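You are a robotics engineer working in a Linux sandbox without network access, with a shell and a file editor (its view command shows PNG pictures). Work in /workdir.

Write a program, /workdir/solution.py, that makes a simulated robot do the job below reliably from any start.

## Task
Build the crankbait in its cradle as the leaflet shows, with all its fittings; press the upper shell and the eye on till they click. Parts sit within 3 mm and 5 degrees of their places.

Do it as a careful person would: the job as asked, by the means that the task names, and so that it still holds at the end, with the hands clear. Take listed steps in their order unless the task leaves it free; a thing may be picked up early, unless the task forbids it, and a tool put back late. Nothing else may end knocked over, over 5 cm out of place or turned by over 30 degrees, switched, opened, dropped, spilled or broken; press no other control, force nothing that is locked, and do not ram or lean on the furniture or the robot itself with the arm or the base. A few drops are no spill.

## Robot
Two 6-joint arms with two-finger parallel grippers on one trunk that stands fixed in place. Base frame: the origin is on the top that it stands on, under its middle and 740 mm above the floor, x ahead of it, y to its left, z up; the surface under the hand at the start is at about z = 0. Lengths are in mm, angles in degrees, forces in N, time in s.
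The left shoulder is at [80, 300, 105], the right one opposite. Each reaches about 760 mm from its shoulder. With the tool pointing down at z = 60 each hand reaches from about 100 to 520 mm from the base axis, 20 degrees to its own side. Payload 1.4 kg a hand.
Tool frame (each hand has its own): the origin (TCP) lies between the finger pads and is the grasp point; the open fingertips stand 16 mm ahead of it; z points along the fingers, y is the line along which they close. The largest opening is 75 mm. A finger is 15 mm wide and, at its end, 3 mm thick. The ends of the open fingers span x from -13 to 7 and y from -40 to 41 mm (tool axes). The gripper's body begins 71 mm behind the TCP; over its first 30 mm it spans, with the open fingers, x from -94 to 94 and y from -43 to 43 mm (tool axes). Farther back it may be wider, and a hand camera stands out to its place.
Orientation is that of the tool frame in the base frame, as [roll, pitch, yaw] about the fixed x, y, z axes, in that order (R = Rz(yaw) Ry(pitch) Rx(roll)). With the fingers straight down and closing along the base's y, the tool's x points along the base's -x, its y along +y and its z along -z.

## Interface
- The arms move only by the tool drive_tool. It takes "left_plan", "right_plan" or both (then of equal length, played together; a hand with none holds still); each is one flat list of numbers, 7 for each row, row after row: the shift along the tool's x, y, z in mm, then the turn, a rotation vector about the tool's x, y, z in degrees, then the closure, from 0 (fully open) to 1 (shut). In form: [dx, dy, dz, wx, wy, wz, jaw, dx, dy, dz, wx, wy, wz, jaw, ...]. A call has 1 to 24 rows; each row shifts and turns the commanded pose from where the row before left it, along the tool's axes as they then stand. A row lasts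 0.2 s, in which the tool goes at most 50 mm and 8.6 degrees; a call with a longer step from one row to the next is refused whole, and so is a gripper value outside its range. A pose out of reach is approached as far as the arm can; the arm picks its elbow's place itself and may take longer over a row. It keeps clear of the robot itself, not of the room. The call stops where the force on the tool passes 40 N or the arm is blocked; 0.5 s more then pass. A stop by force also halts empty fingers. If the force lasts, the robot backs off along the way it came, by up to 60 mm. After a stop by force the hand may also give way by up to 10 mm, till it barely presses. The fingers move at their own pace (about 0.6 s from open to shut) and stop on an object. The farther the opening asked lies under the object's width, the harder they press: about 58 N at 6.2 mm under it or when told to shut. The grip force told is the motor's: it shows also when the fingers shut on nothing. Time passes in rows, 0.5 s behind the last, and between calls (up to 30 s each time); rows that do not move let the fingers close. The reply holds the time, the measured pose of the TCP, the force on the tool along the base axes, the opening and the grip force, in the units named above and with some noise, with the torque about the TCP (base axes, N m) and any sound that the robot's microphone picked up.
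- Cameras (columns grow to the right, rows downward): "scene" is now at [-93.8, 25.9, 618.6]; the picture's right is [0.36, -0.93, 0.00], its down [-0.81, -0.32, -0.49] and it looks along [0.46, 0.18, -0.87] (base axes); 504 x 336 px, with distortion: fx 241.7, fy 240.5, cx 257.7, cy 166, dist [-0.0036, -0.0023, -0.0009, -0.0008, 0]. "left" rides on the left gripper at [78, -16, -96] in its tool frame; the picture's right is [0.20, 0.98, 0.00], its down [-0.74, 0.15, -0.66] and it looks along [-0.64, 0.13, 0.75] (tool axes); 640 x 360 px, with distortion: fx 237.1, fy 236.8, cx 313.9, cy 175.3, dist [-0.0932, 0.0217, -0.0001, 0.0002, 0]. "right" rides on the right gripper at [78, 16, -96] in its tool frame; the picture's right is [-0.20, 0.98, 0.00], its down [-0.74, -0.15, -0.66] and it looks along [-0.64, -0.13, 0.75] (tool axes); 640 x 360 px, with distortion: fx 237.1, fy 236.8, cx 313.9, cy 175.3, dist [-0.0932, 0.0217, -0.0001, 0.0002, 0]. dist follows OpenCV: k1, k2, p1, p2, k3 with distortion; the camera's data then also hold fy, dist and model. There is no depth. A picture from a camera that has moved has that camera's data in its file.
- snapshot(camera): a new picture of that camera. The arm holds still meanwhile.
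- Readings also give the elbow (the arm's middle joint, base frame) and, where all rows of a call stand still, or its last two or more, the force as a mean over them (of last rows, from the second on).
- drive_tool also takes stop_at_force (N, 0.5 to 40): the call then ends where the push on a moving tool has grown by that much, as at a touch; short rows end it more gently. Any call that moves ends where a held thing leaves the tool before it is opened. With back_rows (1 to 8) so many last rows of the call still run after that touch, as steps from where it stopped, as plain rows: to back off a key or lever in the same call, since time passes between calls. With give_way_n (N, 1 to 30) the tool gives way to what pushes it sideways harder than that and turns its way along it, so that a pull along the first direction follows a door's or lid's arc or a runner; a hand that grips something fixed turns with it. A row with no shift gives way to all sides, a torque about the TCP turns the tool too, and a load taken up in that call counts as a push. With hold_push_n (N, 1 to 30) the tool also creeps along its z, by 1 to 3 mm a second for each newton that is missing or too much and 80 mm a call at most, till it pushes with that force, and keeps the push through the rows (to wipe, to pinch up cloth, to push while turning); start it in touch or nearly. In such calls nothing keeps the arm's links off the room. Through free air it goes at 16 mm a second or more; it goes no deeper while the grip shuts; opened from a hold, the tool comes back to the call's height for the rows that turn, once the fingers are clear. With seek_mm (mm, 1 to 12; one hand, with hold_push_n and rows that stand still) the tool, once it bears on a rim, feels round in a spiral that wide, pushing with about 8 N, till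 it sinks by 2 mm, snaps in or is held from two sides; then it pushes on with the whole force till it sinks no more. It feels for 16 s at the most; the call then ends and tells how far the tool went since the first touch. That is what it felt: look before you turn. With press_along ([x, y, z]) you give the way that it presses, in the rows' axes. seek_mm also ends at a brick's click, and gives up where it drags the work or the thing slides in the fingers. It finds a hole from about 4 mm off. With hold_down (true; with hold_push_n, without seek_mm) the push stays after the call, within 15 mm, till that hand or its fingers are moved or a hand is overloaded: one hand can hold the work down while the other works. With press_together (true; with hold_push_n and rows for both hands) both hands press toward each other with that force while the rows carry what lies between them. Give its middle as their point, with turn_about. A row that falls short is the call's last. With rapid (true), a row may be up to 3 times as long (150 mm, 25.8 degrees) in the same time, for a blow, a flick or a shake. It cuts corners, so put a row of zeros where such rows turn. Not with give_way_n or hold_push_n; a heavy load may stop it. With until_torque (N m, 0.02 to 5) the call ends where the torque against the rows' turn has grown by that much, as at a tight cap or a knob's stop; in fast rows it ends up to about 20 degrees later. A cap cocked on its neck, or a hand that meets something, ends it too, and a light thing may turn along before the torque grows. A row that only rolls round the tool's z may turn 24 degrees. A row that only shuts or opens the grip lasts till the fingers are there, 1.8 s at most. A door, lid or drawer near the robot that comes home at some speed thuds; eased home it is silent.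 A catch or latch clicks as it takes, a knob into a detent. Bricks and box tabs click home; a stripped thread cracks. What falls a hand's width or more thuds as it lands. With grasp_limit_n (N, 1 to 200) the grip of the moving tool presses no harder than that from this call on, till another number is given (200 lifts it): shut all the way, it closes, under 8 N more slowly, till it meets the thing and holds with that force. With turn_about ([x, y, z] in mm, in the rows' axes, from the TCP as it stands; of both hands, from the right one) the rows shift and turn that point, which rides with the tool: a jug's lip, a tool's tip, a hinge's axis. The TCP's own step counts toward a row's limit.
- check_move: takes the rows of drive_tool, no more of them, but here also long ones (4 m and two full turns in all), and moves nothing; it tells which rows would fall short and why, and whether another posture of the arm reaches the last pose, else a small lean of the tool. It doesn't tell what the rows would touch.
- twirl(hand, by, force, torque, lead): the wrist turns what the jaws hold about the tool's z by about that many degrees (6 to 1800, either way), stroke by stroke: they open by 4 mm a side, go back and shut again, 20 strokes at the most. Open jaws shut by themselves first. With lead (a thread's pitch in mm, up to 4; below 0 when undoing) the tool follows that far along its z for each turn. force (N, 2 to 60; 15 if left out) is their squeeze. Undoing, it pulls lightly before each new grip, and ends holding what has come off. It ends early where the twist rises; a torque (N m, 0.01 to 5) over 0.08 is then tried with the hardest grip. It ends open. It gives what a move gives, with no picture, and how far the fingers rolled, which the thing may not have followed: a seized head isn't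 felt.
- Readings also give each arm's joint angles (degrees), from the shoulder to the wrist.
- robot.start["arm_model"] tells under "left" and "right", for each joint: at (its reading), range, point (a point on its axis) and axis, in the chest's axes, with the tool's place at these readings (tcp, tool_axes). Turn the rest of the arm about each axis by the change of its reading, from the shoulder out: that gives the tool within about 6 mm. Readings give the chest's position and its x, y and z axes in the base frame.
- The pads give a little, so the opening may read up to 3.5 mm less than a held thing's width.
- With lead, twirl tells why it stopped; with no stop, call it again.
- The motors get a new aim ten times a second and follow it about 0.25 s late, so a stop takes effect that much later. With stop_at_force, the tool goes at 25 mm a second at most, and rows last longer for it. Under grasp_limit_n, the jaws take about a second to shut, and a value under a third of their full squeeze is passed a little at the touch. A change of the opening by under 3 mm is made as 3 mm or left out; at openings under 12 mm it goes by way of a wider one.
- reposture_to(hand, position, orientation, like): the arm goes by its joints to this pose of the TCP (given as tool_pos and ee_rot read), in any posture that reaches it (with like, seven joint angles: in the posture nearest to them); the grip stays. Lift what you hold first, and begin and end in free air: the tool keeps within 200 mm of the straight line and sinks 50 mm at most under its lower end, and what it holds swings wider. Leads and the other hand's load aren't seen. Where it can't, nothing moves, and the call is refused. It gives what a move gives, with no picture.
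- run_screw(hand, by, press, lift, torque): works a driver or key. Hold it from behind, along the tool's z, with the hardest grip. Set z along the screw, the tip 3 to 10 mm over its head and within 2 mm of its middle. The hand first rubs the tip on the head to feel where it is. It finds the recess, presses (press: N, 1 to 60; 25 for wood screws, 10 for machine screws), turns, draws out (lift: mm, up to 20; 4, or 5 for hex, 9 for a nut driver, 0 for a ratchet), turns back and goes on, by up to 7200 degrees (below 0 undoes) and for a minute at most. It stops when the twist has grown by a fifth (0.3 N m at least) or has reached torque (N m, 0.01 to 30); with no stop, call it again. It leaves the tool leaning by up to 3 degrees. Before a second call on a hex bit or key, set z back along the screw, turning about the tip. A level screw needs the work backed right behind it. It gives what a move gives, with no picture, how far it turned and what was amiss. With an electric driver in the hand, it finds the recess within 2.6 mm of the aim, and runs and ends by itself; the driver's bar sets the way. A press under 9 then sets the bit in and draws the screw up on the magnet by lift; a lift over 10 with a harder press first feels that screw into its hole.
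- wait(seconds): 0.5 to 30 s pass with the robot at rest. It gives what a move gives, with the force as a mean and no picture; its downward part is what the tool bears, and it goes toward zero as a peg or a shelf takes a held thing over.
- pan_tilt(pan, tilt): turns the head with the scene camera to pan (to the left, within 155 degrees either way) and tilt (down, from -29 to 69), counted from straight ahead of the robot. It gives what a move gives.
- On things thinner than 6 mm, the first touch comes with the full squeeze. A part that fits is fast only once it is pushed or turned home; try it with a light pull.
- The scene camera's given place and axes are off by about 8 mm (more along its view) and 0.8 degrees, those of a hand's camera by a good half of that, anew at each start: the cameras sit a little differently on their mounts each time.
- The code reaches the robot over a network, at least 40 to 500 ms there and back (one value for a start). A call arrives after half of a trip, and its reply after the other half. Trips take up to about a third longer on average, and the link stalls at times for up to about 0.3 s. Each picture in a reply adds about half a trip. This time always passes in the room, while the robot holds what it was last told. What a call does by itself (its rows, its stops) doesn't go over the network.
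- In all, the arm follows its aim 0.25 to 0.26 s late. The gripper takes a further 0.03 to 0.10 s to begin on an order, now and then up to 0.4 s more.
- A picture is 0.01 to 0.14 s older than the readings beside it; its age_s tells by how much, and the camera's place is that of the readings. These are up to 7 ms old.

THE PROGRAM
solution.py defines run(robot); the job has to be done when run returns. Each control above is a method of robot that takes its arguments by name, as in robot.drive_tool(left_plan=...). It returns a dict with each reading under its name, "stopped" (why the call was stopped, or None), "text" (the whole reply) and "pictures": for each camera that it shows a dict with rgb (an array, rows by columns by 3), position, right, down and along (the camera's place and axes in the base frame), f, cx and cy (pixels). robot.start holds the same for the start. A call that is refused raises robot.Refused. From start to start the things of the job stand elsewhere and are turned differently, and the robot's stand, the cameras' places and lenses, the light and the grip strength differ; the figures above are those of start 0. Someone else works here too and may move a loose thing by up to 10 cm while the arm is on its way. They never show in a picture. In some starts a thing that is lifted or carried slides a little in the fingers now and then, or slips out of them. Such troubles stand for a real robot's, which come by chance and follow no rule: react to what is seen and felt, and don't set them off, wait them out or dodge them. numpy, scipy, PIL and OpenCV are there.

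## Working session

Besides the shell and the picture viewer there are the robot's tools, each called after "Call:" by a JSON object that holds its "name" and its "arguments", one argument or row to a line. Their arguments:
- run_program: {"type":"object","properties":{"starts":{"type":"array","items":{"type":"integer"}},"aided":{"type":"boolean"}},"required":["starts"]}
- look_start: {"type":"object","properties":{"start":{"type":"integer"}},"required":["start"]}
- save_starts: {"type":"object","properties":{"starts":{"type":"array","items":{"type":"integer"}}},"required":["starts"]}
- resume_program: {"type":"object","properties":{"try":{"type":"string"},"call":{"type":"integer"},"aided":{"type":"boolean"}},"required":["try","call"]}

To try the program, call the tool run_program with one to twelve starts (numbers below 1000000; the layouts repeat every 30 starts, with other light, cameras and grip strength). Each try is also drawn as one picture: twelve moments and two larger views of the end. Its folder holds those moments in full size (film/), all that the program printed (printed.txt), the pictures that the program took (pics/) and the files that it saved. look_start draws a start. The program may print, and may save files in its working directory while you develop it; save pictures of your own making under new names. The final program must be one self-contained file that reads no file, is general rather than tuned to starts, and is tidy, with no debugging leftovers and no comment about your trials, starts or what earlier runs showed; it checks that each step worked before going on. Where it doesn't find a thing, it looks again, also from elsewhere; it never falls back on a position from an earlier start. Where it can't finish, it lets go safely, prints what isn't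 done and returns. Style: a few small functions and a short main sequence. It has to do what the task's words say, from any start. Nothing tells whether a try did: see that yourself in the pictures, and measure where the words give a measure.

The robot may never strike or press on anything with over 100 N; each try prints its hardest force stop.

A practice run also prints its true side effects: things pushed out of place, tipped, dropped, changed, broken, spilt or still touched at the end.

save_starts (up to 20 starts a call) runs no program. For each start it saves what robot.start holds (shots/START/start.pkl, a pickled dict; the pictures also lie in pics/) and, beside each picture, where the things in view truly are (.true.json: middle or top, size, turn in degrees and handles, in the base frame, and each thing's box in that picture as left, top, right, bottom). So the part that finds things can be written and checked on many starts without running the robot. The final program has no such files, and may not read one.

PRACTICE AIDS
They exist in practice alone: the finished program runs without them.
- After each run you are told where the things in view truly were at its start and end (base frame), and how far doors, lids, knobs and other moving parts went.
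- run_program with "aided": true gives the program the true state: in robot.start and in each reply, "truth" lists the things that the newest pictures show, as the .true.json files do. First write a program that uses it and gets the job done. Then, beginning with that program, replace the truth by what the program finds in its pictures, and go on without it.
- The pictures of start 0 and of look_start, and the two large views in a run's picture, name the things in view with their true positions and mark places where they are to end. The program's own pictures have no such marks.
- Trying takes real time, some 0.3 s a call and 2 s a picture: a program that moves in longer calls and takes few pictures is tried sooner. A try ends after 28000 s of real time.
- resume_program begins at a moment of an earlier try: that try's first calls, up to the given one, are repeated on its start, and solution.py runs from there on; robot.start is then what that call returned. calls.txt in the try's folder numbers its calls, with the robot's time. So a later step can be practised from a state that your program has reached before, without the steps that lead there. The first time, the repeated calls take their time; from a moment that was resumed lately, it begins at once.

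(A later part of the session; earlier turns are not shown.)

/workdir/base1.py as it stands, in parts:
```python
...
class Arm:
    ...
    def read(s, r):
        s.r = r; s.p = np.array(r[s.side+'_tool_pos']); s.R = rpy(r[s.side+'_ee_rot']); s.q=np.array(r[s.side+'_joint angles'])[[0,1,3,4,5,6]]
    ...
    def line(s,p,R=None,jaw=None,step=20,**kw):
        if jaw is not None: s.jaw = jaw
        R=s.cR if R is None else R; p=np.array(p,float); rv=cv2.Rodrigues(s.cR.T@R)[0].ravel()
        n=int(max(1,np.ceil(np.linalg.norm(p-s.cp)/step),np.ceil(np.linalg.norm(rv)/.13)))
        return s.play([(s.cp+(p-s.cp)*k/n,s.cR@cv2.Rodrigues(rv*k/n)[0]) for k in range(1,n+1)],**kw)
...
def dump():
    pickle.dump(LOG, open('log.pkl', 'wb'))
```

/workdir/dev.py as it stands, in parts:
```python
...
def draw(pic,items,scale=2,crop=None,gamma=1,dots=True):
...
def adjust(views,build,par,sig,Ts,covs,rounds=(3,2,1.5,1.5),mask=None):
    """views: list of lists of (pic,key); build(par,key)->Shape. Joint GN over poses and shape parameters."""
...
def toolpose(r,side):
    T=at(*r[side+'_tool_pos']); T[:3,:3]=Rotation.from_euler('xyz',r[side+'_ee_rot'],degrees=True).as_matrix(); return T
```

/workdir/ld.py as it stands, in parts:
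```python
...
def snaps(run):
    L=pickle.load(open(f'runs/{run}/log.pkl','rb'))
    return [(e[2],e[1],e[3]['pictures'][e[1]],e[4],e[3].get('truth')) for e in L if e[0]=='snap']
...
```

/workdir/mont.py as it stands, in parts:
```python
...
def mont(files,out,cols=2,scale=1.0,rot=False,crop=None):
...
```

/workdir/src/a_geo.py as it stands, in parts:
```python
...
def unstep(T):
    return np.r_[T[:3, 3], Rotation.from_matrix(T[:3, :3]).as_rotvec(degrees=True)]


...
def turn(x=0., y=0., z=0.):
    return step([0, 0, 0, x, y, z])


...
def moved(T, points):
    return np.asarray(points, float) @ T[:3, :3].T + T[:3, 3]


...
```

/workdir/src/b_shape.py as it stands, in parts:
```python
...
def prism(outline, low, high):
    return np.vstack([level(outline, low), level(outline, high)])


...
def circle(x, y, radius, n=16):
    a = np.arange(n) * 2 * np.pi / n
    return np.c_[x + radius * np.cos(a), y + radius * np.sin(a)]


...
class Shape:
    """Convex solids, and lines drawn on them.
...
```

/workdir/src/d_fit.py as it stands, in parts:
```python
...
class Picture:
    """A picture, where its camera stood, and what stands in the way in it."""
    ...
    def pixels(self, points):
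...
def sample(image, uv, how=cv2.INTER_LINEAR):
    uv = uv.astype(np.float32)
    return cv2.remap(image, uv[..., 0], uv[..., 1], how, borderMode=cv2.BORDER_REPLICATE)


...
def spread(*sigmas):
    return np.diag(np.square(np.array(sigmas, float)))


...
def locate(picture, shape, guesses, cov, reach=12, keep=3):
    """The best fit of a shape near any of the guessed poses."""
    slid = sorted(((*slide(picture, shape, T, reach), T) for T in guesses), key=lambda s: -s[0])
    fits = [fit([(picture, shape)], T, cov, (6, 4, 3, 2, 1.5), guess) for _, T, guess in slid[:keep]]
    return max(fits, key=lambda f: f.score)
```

```bash
cd /workdir; cat dev.py base1.py ld.py mont.py; cat m5.py
```

```text
import glob,pickle,sys,os
for _f in sorted(glob.glob('/workdir/src/[a-y]_*.py')): exec(compile(open(_f).read(),_f,'exec'))
from ld import snaps
from mont import mont
np.set_printoptions(precision=2,suppress=True,linewidth=160)
def draw(pic,items,scale=2,crop=None,gamma=1,dots=True):
    im=(255*(pic.rgb/255)**gamma).astype(np.uint8)[...,::-1]
    im=cv2.resize(np.ascontiguousarray(im),None,fx=scale,fy=scale,interpolation=cv2.INTER_CUBIC)
    for k,(shape,T) in enumerate(items):
        _,uv,n,t=pic.edges(shape,T)
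        if len(uv)==0: continue
        off,tr=find_edges(pic,uv,n,t,1.5)
        for u,o,w in zip(uv,off,tr):
            q=((u+.5)*scale-.5)
            cv2.circle(im,(int(q[0]*16),int(q[1]*16)),10,(255,80,0) if w>.3 and abs(o)<.6 else (255,0,255),-1,cv2.LINE_AA,4)
    if crop is not None:
        c,w,h=crop; im=cv2.getRectSubPix(im,(int(w*scale),int(h*scale)),(float(round(c[0]*scale)),float(round(c[1]*scale))))
    return np.ascontiguousarray(im[::-1,::-1])
def adjust(views,build,par,sig,Ts,covs,rounds=(3,2,1.5,1.5),mask=None):
    """views: list of lists of (pic,key); build(par,key)->Shape. Joint GN over poses and shape parameters."""
    par=np.array(par,float); par0=par.copy(); sig=np.array(sig,float); Ts=list(Ts); T0=list(Ts); n=len(par); free=np.nonzero(sig>0)[0]
    for reach in rounds:
        cache={}
        def sh(j,key):
            if (j,key) not in cache:
                q=par.copy()
                if j>=0: q[j]+=.02
                cache[j,key]=build(q,key)
            return cache[j,key]
        rows=[];miss=[];tr=[]
        for i,V in enumerate(views):
            for pic,key in V:
                T=Ts[i]; pts,uv,nn,t=pic.edges(sh(-1,key),T)
                if mask is not None: k=mask(pic,pts,uv,nn); pts,uv,nn,t=pts[k],uv[k],nn[k],t[k]
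                if not len(pts): continue
                o,w=find_edges(pic,uv,nn,t,reach); J=np.zeros((len(pts),len(free)+6*len(Ts)))
                for a,d in enumerate(.01*np.eye(6)): J[:,len(free)+6*i+a]=((pic.pixels(moved(T@step(d),pts))-uv)*nn).sum(1)/.01
                for a,j in enumerate(free):
                    p2=sh(j,key).edges(moved(inv(T),pic.eye))[0]; D=norm(pts[:,None]-p2[None],axis=2); k=D.argmin(1)
                    J[:,a]=np.where(D.min(1)<.07,((pic.pixels(moved(T,p2[k]))-uv)*nn).sum(1)/.02,0)
                rows.append(J);miss.append(o);tr.append(w)
        J=np.vstack(rows);miss=np.concatenate(miss);tr=np.concatenate(tr)
        from scipy.linalg import block_diag
        F=block_diag(np.diag(1/sig[free]**2),*[np.linalg.inv(c) for c in covs]); off=np.concatenate([(par-par0)[free]]+[unstep(inv(a)@b) for a,b in zip(T0,Ts)]); ch=np.zeros(len(off))
        for width in np.geomspace(reach,max(.3,reach/5),5):
            w=tr/(1+((miss-J@ch)/width)**2)**2/.16; H=J.T@(w[:,None]*J)+F; ch=np.linalg.solve(H,J.T@(w*miss)-F@off)
        par[free]+=ch[:len(free)]; Ts=[T@step(ch[len(free)+6*i:][:6]) for i,T in enumerate(Ts)]
    print('median res %.3f n %d'%(np.median(abs(miss-J@ch)[tr>.3]),len(miss)),'sd',np.sqrt(np.diag(np.linalg.inv(H))[:len(free)]))
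    return par,Ts
def toolpose(r,side):
    T=at(*r[side+'_tool_pos']); T[:3,:3]=Rotation.from_euler('xyz',r[side+'_ee_rot'],degrees=True).as_matrix(); return T
import numpy as np, cv2, pickle, time, os
from scipy.spatial.transform import Rotation as Rot
def rot(axis, deg): return Rot.from_euler(axis, deg, degrees=True).as_matrix()
def rpy(a): return Rot.from_euler('xyz', a, degrees=True).as_matrix()
def down(yaw=0, pitch=0, roll=0): return rot('z',yaw)@rot('y',-pitch)@rot('x',roll)@np.diag([-1., 1, -1])
class Kin:
    def __init__(s, m, chest=(0,0,105)):
        k=[0,1,3,4,5,6]
        s.at=np.array(m['at'])[k]; s.rng=np.array(m['range'])[k]; s.pt=np.array(m['point'])[k]+chest; s.ax=np.array(m['axis'])[k]
        s.ax/=np.linalg.norm(s.ax,axis=1)[:,None]
        s.tcp=np.array(m['tcp'])+chest; u,_,vt=np.linalg.svd(np.array(m['tool_axes']).T); s.R0=u@vt
    def fk(s,q):
        R=np.eye(3); t=np.zeros(3); A=[];P=[]
        for i in range(6):
            A.append(R@s.ax[i]); P.append(R@s.pt[i]+t)
            Ri=cv2.Rodrigues(s.ax[i]*np.radians(q[i]-s.at[i]))[0]
            t=R@(s.pt[i]-Ri@s.pt[i])+t; R=R@Ri
        return R@s.tcp+t, R@s.R0, np.array(A), np.array(P)
    def ik(s,p,R,q0=None):
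        q=np.array(s.at if q0 is None else q0,float)
        for it in range(60):
            pp,RR,A,P=s.fk(q)
            e=np.r_[p-pp,200*cv2.Rodrigues(R@RR.T)[0].ravel()]
            if np.abs(e).max()<0.005: break
            J=np.vstack([np.cross(A,pp-P).T,200*A.T])
            d=np.degrees(np.linalg.solve(J.T@J+50*np.eye(6),J.T@e))
            q+=d*min(1,20/np.abs(d).max())
        return q, (np.min(np.minimum(q-s.rng[:,0],s.rng[:,1]-q)) if np.abs(e).max()<0.5 else -99)
LOG=[]
class Arm:
    def __init__(s, robot, side):
        s.robot, s.side = robot, side; s.K=Kin(robot.start['arm_model'][side])
        s.read(robot.start); s.cp, s.cR = s.p.copy(), s.R.copy(); s.jaw = 0.; s.cq=s.q.copy()
    def read(s, r):
        s.r = r; s.p = np.array(r[s.side+'_tool_pos']); s.R = rpy(r[s.side+'_ee_rot']); s.q=np.array(r[s.side+'_joint angles'])[[0,1,3,4,5,6]]
    def play(s, poses, quiet=False, **kw):
        rows=[]
        for p,R in poses:
            rows.append([*(s.cR.T@(p-s.cp)), *np.degrees(cv2.Rodrigues(s.cR.T@R)[0].ravel()), s.jaw]); s.cp,s.cR=p,R
        for k in range(0, len(rows), 24):
            r = s.robot.drive_tool(**{s.side+'_plan': [float(x) for row in rows[k:k+24] for x in row]}, **kw)
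        s.read(r); s.cq=s.K.ik(s.cp,s.cR,s.cq)[0]
        LOG.append(('move',s.side,s.cp,s.cR,s.cq,{k:v for k,v in r.items() if k!='truth'}))
        if not quiet: print(s.side, s.cp.round(1), 'err', (s.p - s.cp).round(1), (s.q-s.cq).round(1), r['stopped'], 't', r['clock'])
        return r
    def go(s, p, R, jaw=None, **kw):
        if jaw is not None: s.jaw = jaw
        p=np.array(p,float); q,m=s.K.ik(p,R,s.cq)
        if m<1: print('unreachable',p,m); return None
        n=1
        while True:
            poses=[s.K.fk(s.cq+(q-s.cq)*k/n)[:2] for k in range(n+1)]
            if all(np.linalg.norm(a[0]-b[0])<40 and np.linalg.norm(cv2.Rodrigues(a[1].T@b[1])[0])<.14 for a,b in zip(poses,poses[1:])): break
            n+=1
        return s.play(poses[1:],**kw)
    def line(s,p,R=None,jaw=None,step=20,**kw):
        if jaw is not None: s.jaw = jaw
        R=s.cR if R is None else R; p=np.array(p,float); rv=cv2.Rodrigues(s.cR.T@R)[0].ravel()
        n=int(max(1,np.ceil(np.linalg.norm(p-s.cp)/step),np.ceil(np.linalg.norm(rv)/.13)))
        return s.play([(s.cp+(p-s.cp)*k/n,s.cR@cv2.Rodrigues(rv*k/n)[0]) for k in range(1,n+1)],**kw)
    def view(s,target,R,dist,up=0.,side=0.):
        sg=1 if s.side=='left' else -1
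        c=np.array([78,-16*sg,-96.]); al=np.array([-.64,.13*sg,.75]); dn=np.array([-.74,.15*sg,-.66]); rt=np.cross(dn,al)
        d=al-up*dn+side*rt; d/=np.linalg.norm(d)
        return s.go(np.array(target)-R@(c+dist*d),R,quiet=True)
    def snap(s, tag=''):
        r = s.robot.snapshot(camera=s.side)
        LOG.append(('snap',s.side,tag, r, {k:v for k,v in s.r.items() if k!='truth'})); return r
def dump():
    pickle.dump(LOG, open('log.pkl', 'wb'))
import pickle,numpy as np,cv2
def snaps(run):
    L=pickle.load(open(f'runs/{run}/log.pkl','rb'))
    return [(e[2],e[1],e[3]['pictures'][e[1]],e[4],e[3].get('truth')) for e in L if e[0]=='snap']
def bgr(p): return np.ascontiguousarray(p['rgb'][...,::-1])
def proj(p,X):
    X=np.atleast_2d(X).astype(float); R=np.array([p['right'],p['down'],p['along']])
    K=np.array([[p['f'],0,p['cx']],[0,p['fy'],p['cy']],[0,0,1]])
    return cv2.projectPoints((X-p['position'])@R.T,np.zeros(3),np.zeros(3),K,np.array(p['dist']))[0][:,0]
import cv2,numpy as np,sys
def mont(files,out,cols=2,scale=1.0,rot=False,crop=None):
    ims=[]
    for f in files:
        im=cv2.imread(f) if isinstance(f,str) else f
        if crop: im=im[crop[1]:crop[3],crop[0]:crop[2]]
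        if rot: im=im[::-1,::-1]
        im=cv2.resize(im,None,fx=scale,fy=scale,interpolation=cv2.INTER_CUBIC)
        if isinstance(f,str): cv2.putText(im,f.split('/')[-1][:-4],(3,14),0,0.45,(255,0,255),1)
        ims.append(im)
    h=max(i.shape[0] for i in ims); w=max(i.shape[1] for i in ims)
    ims=[cv2.copyMakeBorder(i,0,h-i.shape[0],0,w-i.shape[1],0) for i in ims]
    while len(ims)%cols: ims.append(np.zeros_like(ims[0]))
    cv2.imwrite(out,np.vstack([np.hstack(ims[i:i+cols]) for i in range(0,len(ims),cols)]))
from dev import *
d0=pickle.load(open('shots/0/start.pkl','rb'))
MOUNT={s:inv(toolpose(d0,s))@Picture(d0['pictures'][s]).camera for s in('left','right')}
print(MOUNT['left'].round(4).tolist(),MOUNT['right'].round(4).tolist())
def build(q,opening):
    sec=[(16,q[0],q[1],q[2],q[10],q[13]),(q[3],q[4],q[5],q[6],q[11],q[14]),(-30,q[7],q[8],q[9],q[12],q[15])]
    S=[]
    for sg in(1,-1):
        R=[np.array([(x,sg*(opening/2+y),z) for x,y in((a,g),(a,t),(b,h),(b,h+2))]) for z,a,b,t,g,h in sec]
        S+=[np.vstack(R[:2]),np.vstack(R[1:])]
    return Shape(S,tint=(0,0,0),gap=1.5)
par=[7,-3,2.6,-9,7,-22,7,7,-40,18,0,1,2,0,1,2]
views=[];Ts=[]
def add(lst):
    V=[]
    for p,r,side in lst:
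        pic=Picture(p,MOUNT[side]); V.append((pic,round(r[side+'_opening'],1)))
    views.append(V); Ts.append(np.eye(4)); return V
S=snaps('007_start10'); add([(s[2],s[3],s[1]) for s in S[:4]]); add([(s[2],s[3],s[1]) for s in S[4:8]])
S=snaps('006_start9'); add([(s[2],s[3],s[1]) for s in S[:1]+S[15:19]])
for s in range(0,19):
    d=pickle.load(open(f'shots/{s}/start.pkl','rb'))
    for side in('left','right'): add([(d['pictures'][side],d,side)])
cov=spread(3,3,3,.4,.4,.4)
for i,V in enumerate(views):
    pic,o=V[0]; Ts[i]=locate(pic,build(par,o),[np.eye(4)],cov,reach=14).T
mask=lambda pic,pts,uv,n: pts[:,2]>-29
import dev
sig=[.3,2,1,3,1,4,2,1,6,4,.5,1,1,.5,1,1]
def run(q,Ts,rounds):
    src=open('dev.py').read()
    g={}; exec(src.replace("T0=list(Ts)","T0=[np.eye(4)]*len(Ts)"),g)
    return g['adjust'](views,build,q,sig,Ts,[cov]*len(Ts),rounds=rounds,mask=mask)
q,Ts=run(par,Ts,(6,5,4,3,3))
q,Ts=run(q,Ts,(3,2,2,1.5,1.5))
print(q); E=np.array([unstep(inv(V[0][0].camera)@inv(T)@V[0][0].camera) for T,V in zip(Ts,views)]); print('in cam',E.mean(0),E.std(0)); E=np.array([unstep(T) for T in Ts]); print(E.mean(0),E.std(0),E[:3])
mont([draw(views[i][k][0],[(build(q,views[i][k][1]),Ts[i])],3,((314,190),260,130),.6) for i,k in((0,3),(0,2),(1,0),(1,2))],'v/a.png',2)
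```

```bash
cd /workdir; cat solution.py; cat m6.py; cat shots/0/pics/000_scene.true.json | head -c 3000; ls shots/0/pics
```

```text
import numpy as np, cv2, pickle, time, os
from scipy.spatial.transform import Rotation as Rot
def rot(axis, deg): return Rot.from_euler(axis, deg, degrees=True).as_matrix()
def rpy(a): return Rot.from_euler('xyz', a, degrees=True).as_matrix()
def down(yaw=0, pitch=0, roll=0): return rot('z',yaw)@rot('y',-pitch)@rot('x',roll)@np.diag([-1., 1, -1])
class Kin:
    def __init__(s, m, chest=(0,0,105)):
        k=[0,1,3,4,5,6]
        s.at=np.array(m['at'])[k]; s.rng=np.array(m['range'])[k]; s.pt=np.array(m['point'])[k]+chest; s.ax=np.array(m['axis'])[k]
        s.ax/=np.linalg.norm(s.ax,axis=1)[:,None]
        s.tcp=np.array(m['tcp'])+chest; u,_,vt=np.linalg.svd(np.array(m['tool_axes']).T); s.R0=u@vt
    def fk(s,q):
        R=np.eye(3); t=np.zeros(3); A=[];P=[]
        for i in range(6):
            A.append(R@s.ax[i]); P.append(R@s.pt[i]+t)
            Ri=cv2.Rodrigues(s.ax[i]*np.radians(q[i]-s.at[i]))[0]
            t=R@(s.pt[i]-Ri@s.pt[i])+t; R=R@Ri
        return R@s.tcp+t, R@s.R0, np.array(A), np.array(P)
    def ik(s,p,R,q0=None):
        q=np.array(s.at if q0 is None else q0,float)
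        for it in range(60):
            pp,RR,A,P=s.fk(q)
            e=np.r_[p-pp,200*cv2.Rodrigues(R@RR.T)[0].ravel()]
            if np.abs(e).max()<0.005: break
            J=np.vstack([np.cross(A,pp-P).T,200*A.T])
            d=np.degrees(np.linalg.solve(J.T@J+50*np.eye(6),J.T@e))
            q+=d*min(1,20/np.abs(d).max())
        return q, (np.min(np.minimum(q-s.rng[:,0],s.rng[:,1]-q)) if np.abs(e).max()<0.5 else -99)
LOG=[]
class Arm:
    def __init__(s, robot, side):
        s.robot, s.side = robot, side; s.K=Kin(robot.start['arm_model'][side])
        s.read(robot.start); s.cp, s.cR = s.p.copy(), s.R.copy(); s.jaw = 0.; s.cq=s.q.copy()
    def read(s, r):
        s.r = r; s.p = np.array(r[s.side+'_tool_pos']); s.R = rpy(r[s.side+'_ee_rot']); s.q=np.array(r[s.side+'_joint angles'])[[0,1,3,4,5,6]]
    def play(s, poses, quiet=False, **kw):
        rows=[]
        for p,R in poses:
            rows.append([*(s.cR.T@(p-s.cp)), *np.degrees(cv2.Rodrigues(s.cR.T@R)[0].ravel()), s.jaw]); s.cp,s.cR=p,R
        for k in range(0, len(rows), 24):
            r = s.robot.drive_tool(**{s.side+'_plan': [float(x) for row in rows[k:k+24] for x in row]}, **kw)
        s.read(r); s.cq=s.K.ik(s.cp,s.cR,s.cq)[0]
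        LOG.append(('move',s.side,s.cp,s.cR,s.cq,{k:v for k,v in r.items() if k!='truth'}))
        if not quiet: print(s.side, s.cp.round(1), 'err', (s.p - s.cp).round(1), (s.q-s.cq).round(1), r['stopped'], 't', r['clock'])
        return r
    def go(s, p, R, jaw=None, **kw):
        if jaw is not None: s.jaw = jaw
        p=np.array(p,float); q,m=s.K.ik(p,R,s.cq)
        if m<1: print('unreachable',p,m); return None
        n=1
        while True:
            poses=[s.K.fk(s.cq+(q-s.cq)*k/n)[:2] for k in range(n+1)]
            if all(np.linalg.norm(a[0]-b[0])<40 and np.linalg.norm(cv2.Rodrigues(a[1].T@b[1])[0])<.14 for a,b in zip(poses,poses[1:])): break
            n+=1
        return s.play(poses[1:],**kw)
    def line(s,p,R=None,jaw=None,step=20,**kw):
        if jaw is not None: s.jaw = jaw
        R=s.cR if R is None else R; p=np.array(p,float); rv=cv2.Rodrigues(s.cR.T@R)[0].ravel()
        n=int(max(1,np.ceil(np.linalg.norm(p-s.cp)/step),np.ceil(np.linalg.norm(rv)/.13)))
        return s.play([(s.cp+(p-s.cp)*k/n,s.cR@cv2.Rodrigues(rv*k/n)[0]) for k in range(1,n+1)],**kw)
    def view(s,target,R,dist,up=0.,side=0.):
        sg=1 if s.side=='left' else -1
        c=np.array([78,-16*sg,-96.]); al=np.array([-.64,.13*sg,.75]); dn=np.array([-.74,.15*sg,-.66]); rt=np.cross(dn,al)
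        d=al-up*dn+side*rt; d/=np.linalg.norm(d)
        return s.go(np.array(target)-R@(c+dist*d),R,quiet=True)
    def snap(s, tag=''):
        r = s.robot.snapshot(camera=s.side)
        LOG.append(('snap',s.side,tag, r, {k:v for k,v in s.r.items() if k!='truth'})); return r
def dump():
    pickle.dump(LOG, open('log.pkl', 'wb'))
def run(robot):
    L, Rr = Arm(robot,'left'), Arm(robot,'right')
    T = {t['name']: t for t in robot.start['truth']}
    for A,y in ((L,120),(Rr,-330)):
        A.go([230,y*.0+(-30 if A is L else -300),110],down(-60 if A is L else 0,0)) if A is Rr else A.go([190,-20,90],down(-70,0))
        for j in (0,0.33,0.66,1):
            A.line(A.cp,jaw=j,quiet=True); A.line(A.cp,quiet=True); A.snap('jaw')
        A.line(A.cp,jaw=0,quiet=True)
        if A is L: A.go([330,300,130],down())
    Rr.go([260,-170,110],down(90,25))
    for yaw,pitch,j in ((0,0,0.6),(-45,0,.6),(-90,0,.6),(-150,0,.6),(30,0,.6)):
        if L.go([250,40,60],down(yaw,pitch),jaw=j): Rr.snap('hand'); LOG.append(('other',L.p,L.R,L.r['left_opening']))
    Rr.go([260,-150,200],down(90,35))
    for yaw,pitch,j in ((0,0,0.),(-90,0,0.)):
        if L.go([250,40,60],down(yaw,pitch),jaw=j): Rr.snap('hand'); LOG.append(('other',L.p,L.R,L.r['left_opening']))
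    Rr.go([330,-300,130],down())
    L.go([300,250,130],down())
    c=T['upper lure shell']['centre']
    for yaw,pitch,dist,up,off in [(y,p,d,u,o) for y in (-100,-60,-20,20,60,95) for p,d,u,o in ((-22,170,.25,(0,0)),(5,160,.3,(0,0)))]:
        if L.view(np.array(c)+[*off,0],down(yaw,pitch),dist,up): L.snap('upper')
    dump()
from dev import *
names='hx hy hz ht hr hri hc hn fx fy fz ft f1 f2 f3 f4 f5 f6 f7 f8 f9 lx ly lt l1 l2 l3 l4 l5 l6 l7 l8 ex ey e0 e1 e2 e3 e4 e5 bz hx2 ha hb r1 r2 r3 r4 ry ra rb rh'.split()
par=[-66,-52,24.5,2.5,6.25,3.25,17,2, 21.5,-60,25,3, 6,6.5,3,17,8,45,22,59,50, -75,6,1.5, 11,15,19,38,44,8,48,14, 45,10,18,6,22,5,25,3, 11.7,-16,8,3, -66,-24,18,58,70,11.5,10,4]
def build(q,key):
    v=dict(zip(names,q)); g=v.get
    if key=='board': return Shape([prism(box(-90,90,-100,100),0,11)],lines=[(closed(box(-89.5,89.5,-99.5,99.5),g('bz')),(-1,0,0))],gap=3)
    if key=='rings': return Shape([lathe((g(r)-1.2,12.3),(g(r),12+g('rh')*.3),(g(r),12+g('rh')*.7),(g(r)-1.4,12+g('rh')))+(g(x),g('ry'),0) for x,r in(('r1','ra'),('r2','ra'),('r3','rb'),('r4','rb'))],tint=(1,.5,0),gap=2)
    if key in('h1','h2'):
        x,y,z=g('hx') if key=='h1' else g('hx2'),g('hy'),g('hz'); r,c,n,a,b=g('hr'),g('hc'),g('hn'),g('ha'),g('hb')
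        a0=np.arcsin(n/r); arc=[(r*np.sin(t),-c+r*np.cos(t)) for t in np.linspace(-a0,a0-2*np.pi,18)]
        out=np.array(arc+[(n,-b),(a,-b),(a,b),(-a,b),(-a,-b),(-n,-b)])+(x,y)
        return Shape([prism(box(0,1,0,1),-5,-4)],lines=[(closed(out,z),(-.3,-.5,-1)),(closed(circle(x,y-c,g('hri'))[::-1],z),(-.3,-.5,-1))],gap=.7)
    if key=='fin':
        o=np.array([g('fx'),g('fy')]); z=g('fz'); f=[0]+[g('f%d'%i) for i in range(1,10)]
        P=[box(0,f[1],-f[2],f[2]),box(1,f[4]+1,-f[3],f[3])]+[[(f[4],-s*1),(f[4],s*f[5]),(f[6],s*f[7]),(f[8],s*f[7]),(f[9],0)] for s in(1,-1)]
        return Shape([prism(np.array(p)+o,z-g('ft'),z) for p in P],tint=(-.28,1,0),gap=.8)
    if key=='lip':
        l=[0]+[g('l%d'%i) for i in range(1,9)]; H=l[8]
        P=[box(0,l[2]+2,-l[1],l[1]),[(l[2],l[1]),(l[3],H),(l[4],H),(l[5],l[6]),(l[7],0),(l[5],-l[6]),(l[4],-H),(l[3],-H),(l[2],-l[1])]]
        return Shape([prism(p,-g('lt'),g('lt'))[:,[0,2,1]]+(g('lx'),g('ly'),26) for p in P],tint=(-.42,1,.5),gap=.8)
    if key=='eye':
        return Shape([lathe((g('e1'),g('e0')),(g('e1'),g('e2')),(g('e3'),g('e4')),(g('e5'),26))+(g('ex'),g('ey'),0)],tint=(-.1,-.1,1),gap=.6)
HAND=Shape([np.array([(x,s*(37.5+y),z) for z,a,b,t in sec for x in(a,b) for y in(0,t)]) for s in(1,-1) for sec in([(16,7,-5,2.8),(-9,7,-27,7.7)],[(-9,7,-27,7.7),(-44,7,-60,24)])]+[prism(box(-94,7,-70,70),-100,-44)])
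S=snaps('006_start9')[19:]; B=at(307,-206,0,-73)
views=[];Ts=[]
for s in S:
    pic=Picture(s[2]); pic.screens=[(HAND,toolpose(s[3],s[1]),7)]
    f=locate(pic,build(par,'board'),[B@turn(z=a) for a in(-3,0,3)],spread(15,15,10,4,4,4),reach=30)
    f=fit([(pic,build(par,k)) for k in('board','fin','h1','h2','lip')],f.T,spread(15,15,10,4,4,4),(6,4,3,2),B)
    print(round(f.score,2),end=' ')
    if f.score>.45: views.append([(pic,k) for k in('board','h1','h2','fin','lip','eye','rings')]); Ts.append(f.T)
def mask(pic,pts,uv,n): return norm(moved(Ts[[V[0][0] for V in views].index(pic)],pts)-pic.eye,axis=1)<(400 if len(pts)>0 and np.ptp(pts,axis=0).max()>70 else 190)
sig=[1.]*len(par); sig[names.index('bz')]=0; sig[-8:-3]=[4]*5
q,Ts=adjust(views,build,par,sig,Ts,[spread(9,9,9,3,3,3)]*len(Ts),rounds=(6,4,3,3,2,2,1.5,1.5),mask=mask)
print({k:round(float(x),2) for k,x in zip(names,q)})
C={'h1':(-66,-62,24),'fin':(51,-60,24),'lip':(-51,6,26),'eye':(45,10,22)}; ims=[]
for k,c in C.items():
    d=sorted(range(len(Ts)),key=lambda i:norm(moved(Ts[i],c)-views[i][0][0].eye)+1e3*(~views[i][0][0].shows(moved(Ts[i],[c]),border=25)[0]))[:4]
    for i in d: pic=views[i][0][0]; sc=3.2 if k in('fin','lip') else 6; ims.append(draw(pic,[(build(q,k),Ts[i])],sc,(pic.pixels(moved(Ts[i],c)),380/sc,280/sc)))
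for i in(2,9,11,17): pic=views[i][0][0]; ims.append(draw(pic,[(build(q,'rings'),Ts[i])],3,(pic.pixels(moved(Ts[i],(-45,70,14))),380/3,280/3)))
mont(ims,'v/a.png',4)
{"time_s": 0.0, "things": [{"name": "lure cradle", "centre": [301.0, 139.0, 11.0], "size": [250.0, 100.0, 21.0], "yaw": -46.0, "tilt": 0, "foot_top_z": [0.0, 21.0], "box": [228, 123, 318, 177]}, {"name": "lower lure shell", "centre": [231.0, 495.0, 19.0], "size": [160.0, 54.0, 19.0], "yaw": 2.0, "tilt": 7, "foot_top_z": [-1.0, 39.0], "box": [142, 117, 161, 152]}, {"name": "ballast weight", "centre": [384.0, -183.0, 22.0], "size": [14.0, 14.0, 20.0], "yaw": 37.0, "tilt": 0, "foot_top_z": [12.0, 32.0], "box": [385, 153, 393, 161]}, {"name": "rattle capsule", "centre": [368.0, -96.0, 22.0], "size": [11.0, 11.0, 20.0], "yaw": -30.0, "tilt": 0, "foot_top_z": [12.0, 32.0], "box": [355, 149, 361, 155]}, {"name": "hook hanger", "centre": [303.0, -32.0, 23.0], "size": [16.0, 26.0, 2.0], "yaw": -91.0, "tilt": 0, "foot_top_z": [22.0, 25.0], "box": [328, 158, 335, 167]}, {"name": "ballast weight", "centre": [474.0, 10.0, 7.0], "size": [14.0, 14.0, 20.0], "yaw": 156.0, "tilt": 90, "foot_top_z": [-3.0, 17.0], "box": [326, 116, 332, 123]}, {"name": "rattle capsule", "centre": [345.0, -185.0, 22.0], "size": [11.0, 11.0, 20.0], "yaw": -15.0, "tilt": 0, "foot_top_z": [12.0, 32.0], "box": [385, 165, 392, 172]}, {"name": "hook hanger", "centre": [302.0, -81.0, 23.0], "size": [16.0, 26.0, 2.0], "yaw": -91.0, "tilt": 0, "foot_top_z": [22.0, 25.0], "box": [346, 164, 352, 173]}, {"name": "diving lip", "centre": [371.0, -48.0, 26.0], "size": [48.0, 3.0, 28.0], "yaw": -91.0, "tilt": 0, "foot_top_z": [12.0, 40.0], "box": [333, 141, 351, 150]}, {"name": "tail fin", "centre": [303.0, -148.0, 23.0], "size": [59.0, 44.0, 3.0], "yaw": -91.0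, "tilt": 0, "foot_top_z": [22.0, 25.0], "box": [362, 171, 385, 187]}, {"name": "upper lure shell", "centre": [409.0, 503.0, 23.0], "size": [160.0, 54.0, 14.0], "yaw": 58.0, "tilt": 5, "foot_top_z": [9.0, 37.0], "box": [192, 91, 198, 104]}, {"name": "lure eye", "centre": [373.0, -144.0, 22.0], "size": [12.0, 12.0, 8.0], "yaw": -91.0, "tilt": 0, "foot_top_z": [18.0, 26.0]}, {"name": "lure shell board", "centre": [348.0, 464.0, 9.0], "size": [180.0, 200.0, 18.0], "yaw": -98.0, "tilt": 0, "foot_top_z": [0.0, 18.0], "box": [145, 85, 225, 138]}, {"name": "lure fittings board", "centre": [364.0, -99.0, 11.0], "size": [180.0, 200.0, 22.0], "yaw": -91.0, "tilt": 0, "foot_top_z": [0.0, 22.0], "box": [318, 122, 393, 197]}, {"name": "leaflet", "centre": [595.0, 114.0, 133.0], "size": [420.0, 193.0, 265.0], "yaw": -88.0, "tilt": 0, "foot_top_z": [0.0, 265.0], "box": [243, -8, 411, 123]}, {"name": "blue t-shirt", "centre": [354.0, 687.0, 30.0], "corners": [[233.0, 682.0, 13.0], [374.0, 593.0, 2.0], [459.0, 719.0, 7.0], [395.0, 803.0, 10.0]], "top_z": 99.0, "own_corners": [[388.0, 800.0, 3.0], [296.0, 692.0, 2.0], [311.0, 678.0, 14.0], [429.0, 726.0, 1.0]], "lies_open": 0.19, "neck": [325.0, 624.0, 5.0], "box": [101, 64, 153, 114]}]}000_left.json
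000_left.png
000_left.true.json
000_right.json
000_right.png
000_right.true.json
000_scene.json
000_scene.png
000_scene.true.json
```

View /workdir/start0/pics/000_scene.png

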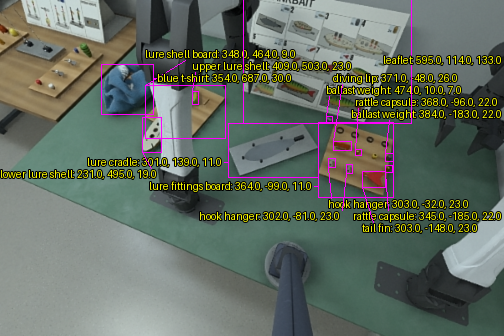

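```bash
cd /workdir; rm -f v/a.png; cat > t1.py <<'E'
from dev import *
S=snaps('007_start10')[14:]
ims=[]
for s in S[:8]:
    pic=Picture(s[2]); c=pic.pixels(np.array([347,449,19.]))
    ims.append(draw(pic,[],2.2,(c,300,190)))
mont(ims[:6],'v/a.png',2)
print([ (t['name'],t['centre'],t['yaw'],t['tilt']) for t in S[0][4]])
E
python3 t1.py
```

```text
Traceback (most recent call last):
  File "/workdir/t1.py", line 8, in <module>
    print([ (t['name'],t['centre'],t['yaw'],t['tilt']) for t in S[0][4]])
                                   ~^^^^^^^
KeyError: 'yaw'
```

View /workdir/v/a.png

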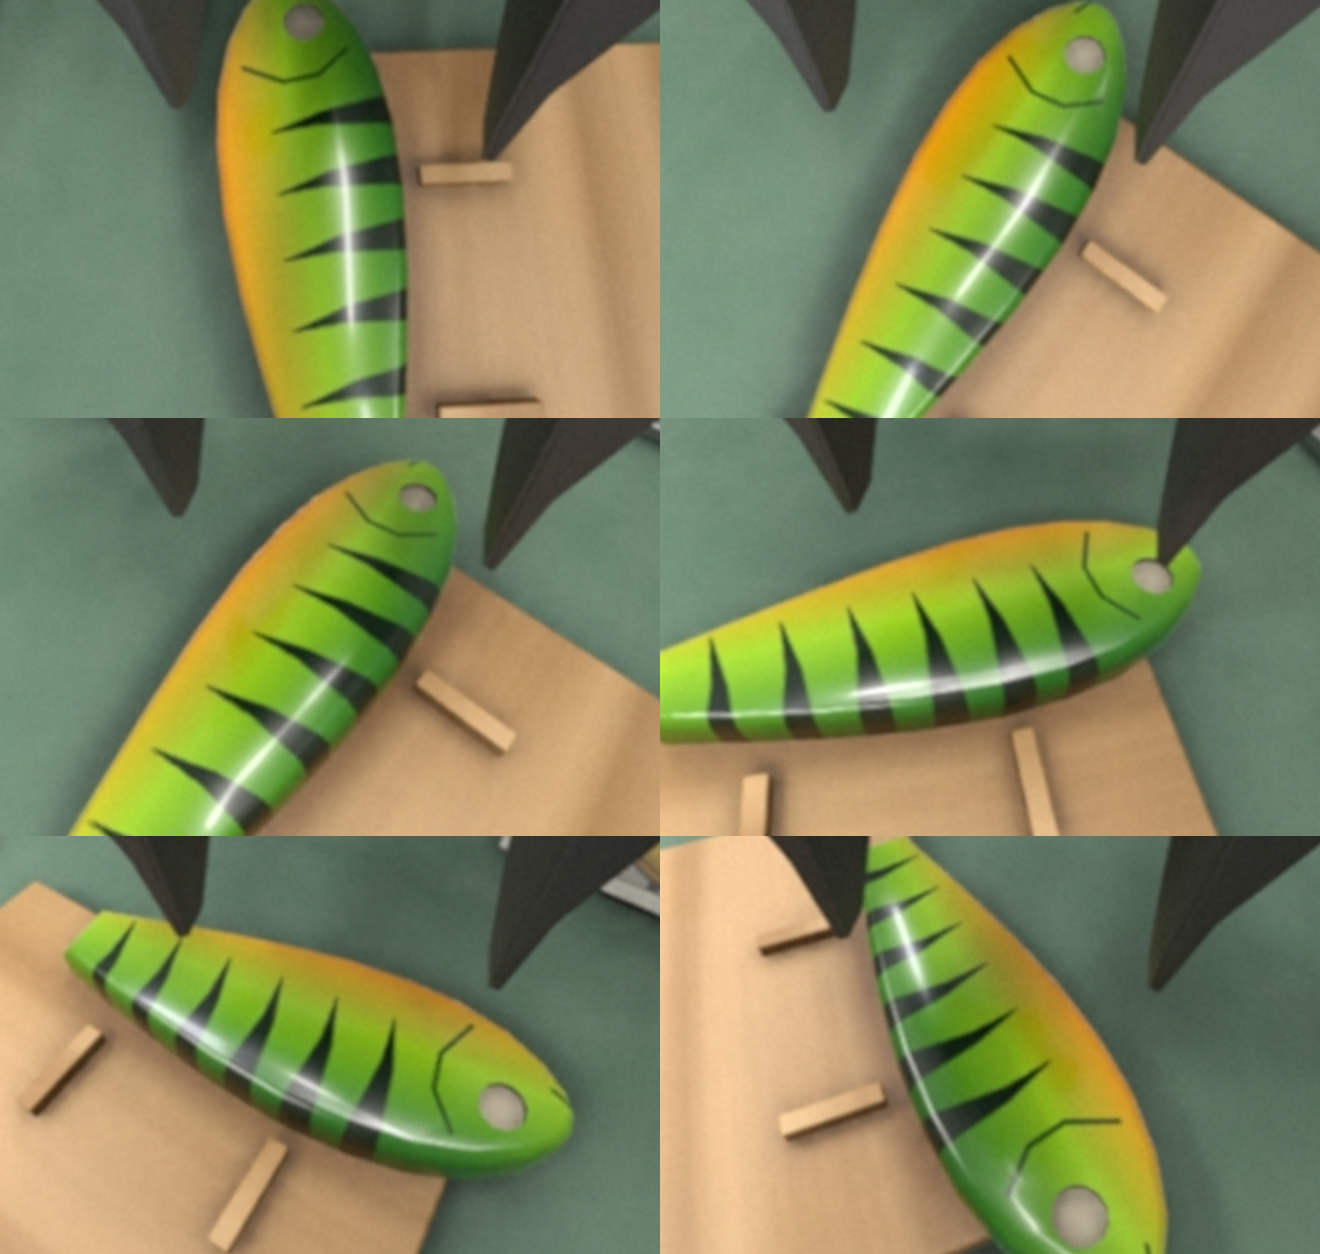

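```bash
cd /workdir; rm -f v/a.png; cat > m7.py <<'E'
from dev import *
OUT=np.array([(-80,3),(-77,8),(-70,14.5),(-58,21),(-42,25.5),(-25,27),(-5,26.5),(17,23.6),(38,19.6),(58,15.2),(80,10)])
HAND=Shape([np.array([(x,s*(37.5+y),z) for z,a,b,t in sec for x in(a,b) for y in(0,t)]) for s in(1,-1) for sec in([(16,7,-5,2.8),(-9,7,-27,7.7)],[(-9,7,-27,7.7),(-44,7,-70,28)])]+[prism(box(-94,7,-70,70),-100,-44)])
def dome(H,e):
    a=np.linspace(0,np.pi,17)
    return np.vstack([np.c_[np.full(17,x),w*np.sign(np.cos(a))*abs(np.cos(a))**e,h*np.sin(a)**e] for (x,w),h in zip(OUT,H)])
def build(q,key): return Shape([dome(q[:11],q[11])],tint=(0,0,0),gap=2)
par=[5,8,11,13,14,14,14,14,13,12,10,.8]
S=snaps('007_start10')[14:]; B=at(347,449,12,100)
S2=snaps('006_start9')[8:10]
t=[t for t in S2[0][4] if t['name'].startswith('upper')][0]; print(t)
views=[];Ts=[]
for s in S:
    pic=Picture(s[2]); pic.screens=[(HAND,toolpose(s[3],s[1]),7)]
    f=locate(pic,build(par,0),[B@turn(z=a) for a in(-3,0,3)],spread(15,15,6,2,2,4),reach=30)
    print(round(f.score,2),unstep(inv(B)@f.T))
    views.append([(pic,0)]); Ts.append(f.T)
q,Ts=adjust(views,build,par,[2]*5+[.1]+[2]*5+[.2],Ts,[spread(9,9,5,2,2,3)]*len(Ts),rounds=(4,3,3,2,2,1.5))
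print(q)
ims=[]
for V,T in zip(views,Ts):
    pic=V[0][0]
    x,y=np.meshgrid(np.arange(-85,85,.25),np.arange(32,-32,-.25))
    w=np.interp(x,OUT[:,0],OUT[:,1]); h=np.interp(x,OUT[:,0],q[:11]); z=h*np.maximum(1-abs(y/w)**(2/q[11]),0)**(q[11]/2)
    im=sample(pic.rgb,pic.pixels(moved(T,np.stack([x,y,z],-1))),cv2.INTER_CUBIC).clip(0,255).astype(np.uint8)[...,::-1].copy()
    for k in range(-80,81,10): cv2.line(im,((k+85)*4,0),((k+85)*4,8),(255,255,255))
    for k in range(-30,31,10): cv2.line(im,(0,(32-k)*4),(8,(32-k)*4),(255,255,255))
    ims.append(im)
mont(ims,'v/a.png',2)
pickle.dump((q,Ts),open('upper.pkl','wb'))
E
time python3 m7.py
```

```text
{'name': 'upper lure shell', 'centre': [427.0, 348.0, 25.0], 'size': [160.0, 54.0, 14.0], 'yaw': -88.0, 'tilt': 0, 'foot_top_z': [18.0, 32.0]}
0.69 [ 2.57 -4.17 14.4   0.06  2.33 -2.1 ]
0.81 [ 2.98 -3.48  6.25  2.67 -3.65 -0.35]
0.65 [ 1.49 -7.27  5.06 -0.65 -1.02 -2.18]
0.75 [13.06 -7.77  4.31  6.76  1.9  -2.95]
0.74 [ 5.93 -4.71  5.63  2.36 -6.4   1.13]
0.86 [ 7.11 -0.66 10.58 -0.19  1.17 -3.32]
0.89 [ 9.77  3.64  7.59  0.22 -1.8  -1.14]
0.81 [ 8.48 -2.04  6.42 -3.01 -5.87 -1.1 ]
median res 0.152 n 1167 sd [0.53 0.36 0.37 0.32 0.33 0.1  0.27 0.26 0.33 0.34 0.43 0.06]
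[ 3.    7.22  9.18 11.1  12.99 13.98 13.77 12.79 11.38  9.71  7.71  0.67]
real	0m8.057s
user	0m7.810s
sys	0m0.721s
```

View /workdir/v/a.png

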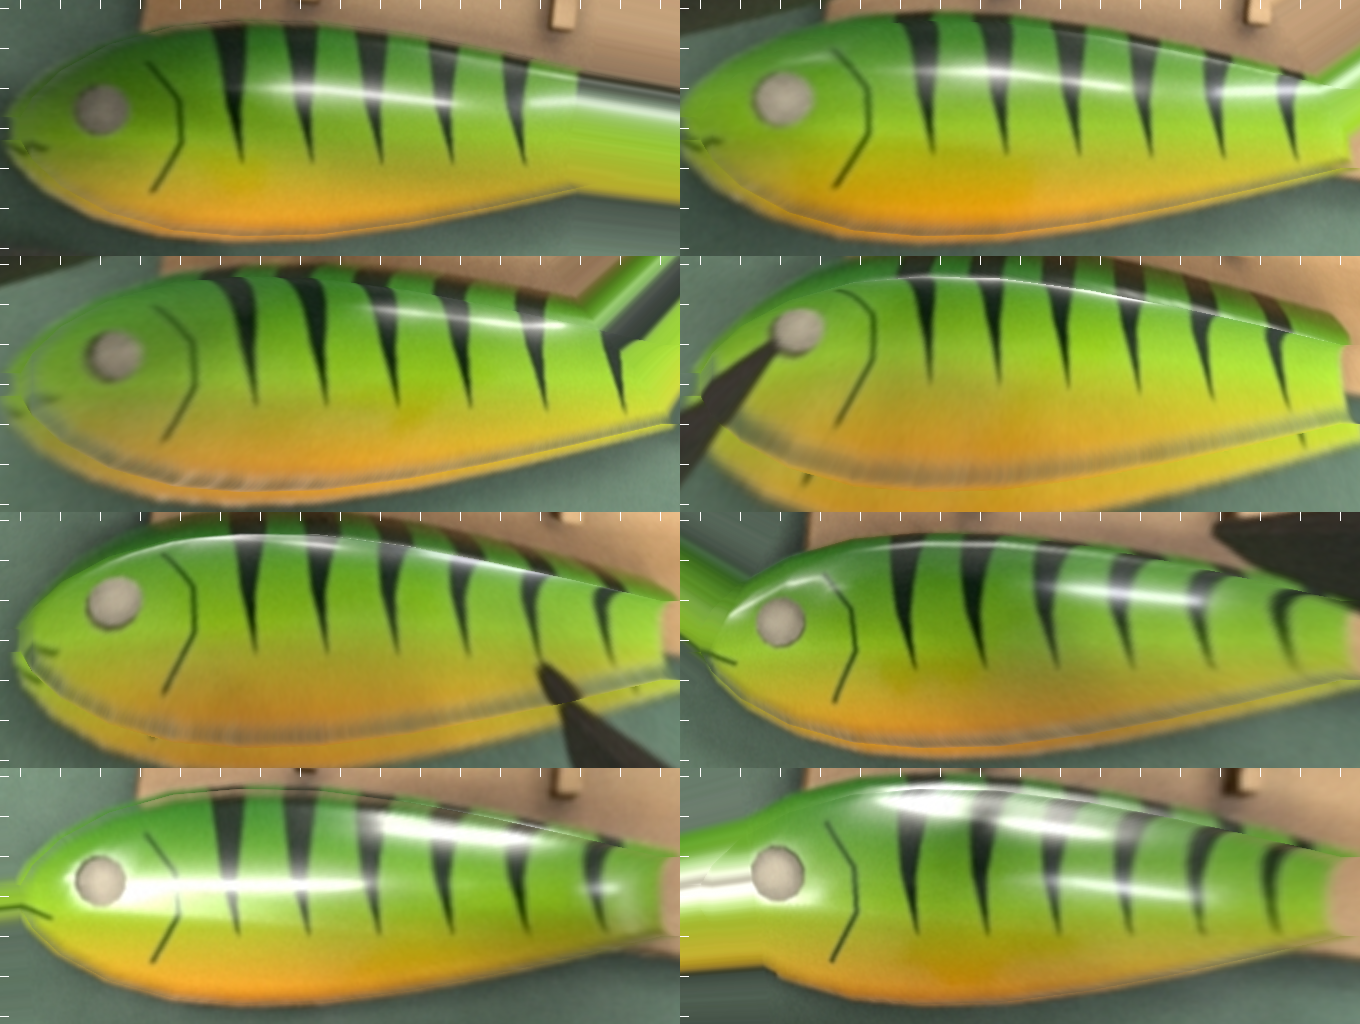

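```bash
cd /workdir; rm -f v/a.png; cat > m8.py <<'E'
from dev import *
exec(open('m7.py').read().split('def build')[0])
def lift(P,q):
    P=np.array(P,float); x,y=P.T
    w=np.interp(x,OUT[:,0],OUT[:,1]); h=np.interp(x,OUT[:,0],q[:11]); return np.c_[P,h*np.maximum(1-abs(y/w)**(2/q[11]),0)**(q[11]/2)+.1]
def build(q,key):
    x0,dx,tipx,tipy,wl,wr,ex,ey,er,ty2,wl2,wr2=q[12:24]
    L=[]
    for i in range(6):
        x=x0+dx*i; w=np.interp(x,OUT[:,0],OUT[:,1]); f=i/5
        tip=np.array([x+tipx,(tipy*(1-f)+ty2*f)*w]); s=np.linspace(.12,.92,9)[:,None]
        a=np.array([x-(wl*(1-f)+wl2*f),w*.95]); b=np.array([x+wr*(1-f)+wr2*f,w*.95])
        L+=[(lift(tip+s*(b-tip),q),(.3,1,0)),(lift(tip+s*(a-tip),q)[::-1],(.3,1,0))]
    c=circle(ex,ey,er,24); L.append((lift([*c,c[0]],q),(0,0,-1)))
    return Shape([dome(q[:11],q[11])],tint=(0,0,0),lines=L,gap=2)
par=[5,8,11,13,14,14,14,14,13,12,10,.7, -28,17.6,2.7,-.3,4.5,4.5,-59.5,4,6.3,-.6,3,3]
S=snaps('007_start10')[14:]; B=at(347,449,12,100)
views=[];Ts=[];T0=[]
for s,B in [(s,B) for s in S]+[(s,at(427,348,18,-88)) for s in snaps('006_start9')[8:10]]:
    pic=Picture(s[2]); pic.screens=[(HAND,toolpose(s[3],s[1]),7)]
    f=locate(pic,build(par,0),[B@turn(z=a) for a in(-3,0,3)],spread(15,15,6,2,2,4),reach=30)
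    print(round(f.score,2),unstep(inv(B)@f.T))
    views.append([(pic,0)]); Ts.append(f.T)
q,Ts=adjust(views,build,par,[2]*5+[1]+[2]*5+[.2]+[2,1,2,.2,2,2,2,2,1,.2,2,2],Ts,[spread(9,9,5,4,4,3)]*len(Ts),rounds=(4,4,3,3,3,2,2,1.5,1.5))
print(q)
ims=[]
for V,T in list(zip(views,Ts))[2:]:
    pic=V[0][0]; print(fit([(pic,build(q,0))],T,spread(9,9,9,5,5,5)).score,unstep(inv(at(347,449,12,100))@T))
    x,y=np.meshgrid(np.arange(-85,85,.25),np.arange(32,-32,-.25))
    w=np.interp(x,OUT[:,0],OUT[:,1]); h=np.interp(x,OUT[:,0],q[:11]); z=h*np.maximum(1-abs(y/w)**(2/q[11]),0)**(q[11]/2)
    im=sample(pic.rgb,pic.pixels(moved(T,np.stack([x,y,z],-1))),cv2.INTER_CUBIC).clip(0,255).astype(np.uint8)[...,::-1].copy()
    for k in range(-80,81,10): cv2.line(im,((k+85)*4,0),((k+85)*4,8),(255,255,255))
    for k in range(-30,31,10): cv2.line(im,(0,(32-k)*4),(8,(32-k)*4),(255,255,255))
    for p,_,_ in build(q,0).marks:
        for a in p: cv2.circle(im,(int((a[0]+85)*64),int((32-a[1])*64)),12,(255,0,255),-1,cv2.LINE_AA,4)
    ims.append(im)
mont(ims,'v/a.png',2)
pickle.dump((q,Ts),open('upper.pkl','wb'))
E
time python3 m8.py
```

```text
0.76 [ 3.85 -3.41 16.53  1.22 -1.38 -0.91]
0.76 [ 4.03 -1.27 12.3   0.1  -1.44 -1.12]
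0.5 [-7.08 -2.33  9.06  3.72 -2.23 -1.21]
0.51 [10.87 -6.02  6.3  10.01 -0.31 -1.32]
0.56 [ 8.42 -0.21  9.54 -1.39 -3.52 -0.55]
0.68 [ 9.89 -3.05  4.38 -0.33 -6.69  0.97]
0.75 [ 9.13  3.73  6.89  6.35 -3.71 -0.91]
0.68 [ 7.3  -2.1   5.24 -0.52 -6.76 -1.22]
0.8 [ 1.77 -8.89 -7.29  2.02  1.94  0.08]
0.53 [-2.24  1.3  -6.17  2.    0.12  1.22]
median res 0.240 n 3106 sd [0.66 0.44 0.66 0.55 0.53 0.32 0.25 0.24 0.26 0.33 0.4  0.02 0.79 0.02 0.79 0.11 0.8  0.79 0.35 0.33 0.31 0.09 0.77 0.8 ]
[  2.53   9.89  11.02  10.14  11.76  12.02  10.64  10.     8.49   7.59   4.13   0.98 -26.11  17.54   2.1   -0.08   4.6    5.34 -58.79   3.64   6.6   -1.23
   2.36   3.16]
0.5290722745662374 [-8.48 -1.49 12.36  7.07 -3.92 -0.12]
0.5114725118049824 [ 9.78 -4.25 12.61  7.3  -3.34  0.46]
0.591443152143242 [  7.52   1.63  11.76 -13.87  -5.38  -0.25]
0.6658808103078617 [ 9.1  -2.84  6.93 -3.59 -8.85  1.27]
0.7697192205813803 [ 7.66  3.51  9.67  5.37 -6.4  -1.06]
0.6641394066588472 [ 6.02 -1.7   8.5  -5.29 -8.32 -1.34]
0.7491345331051631 [-112.69  -52.26    2.27    1.2     5.59  172.42]
0.5000988237878977 [-110.04  -66.17    1.29    2.91   22.67  170.73]
real	0m34.288s
user	0m32.975s
sys	0m2.520s
```

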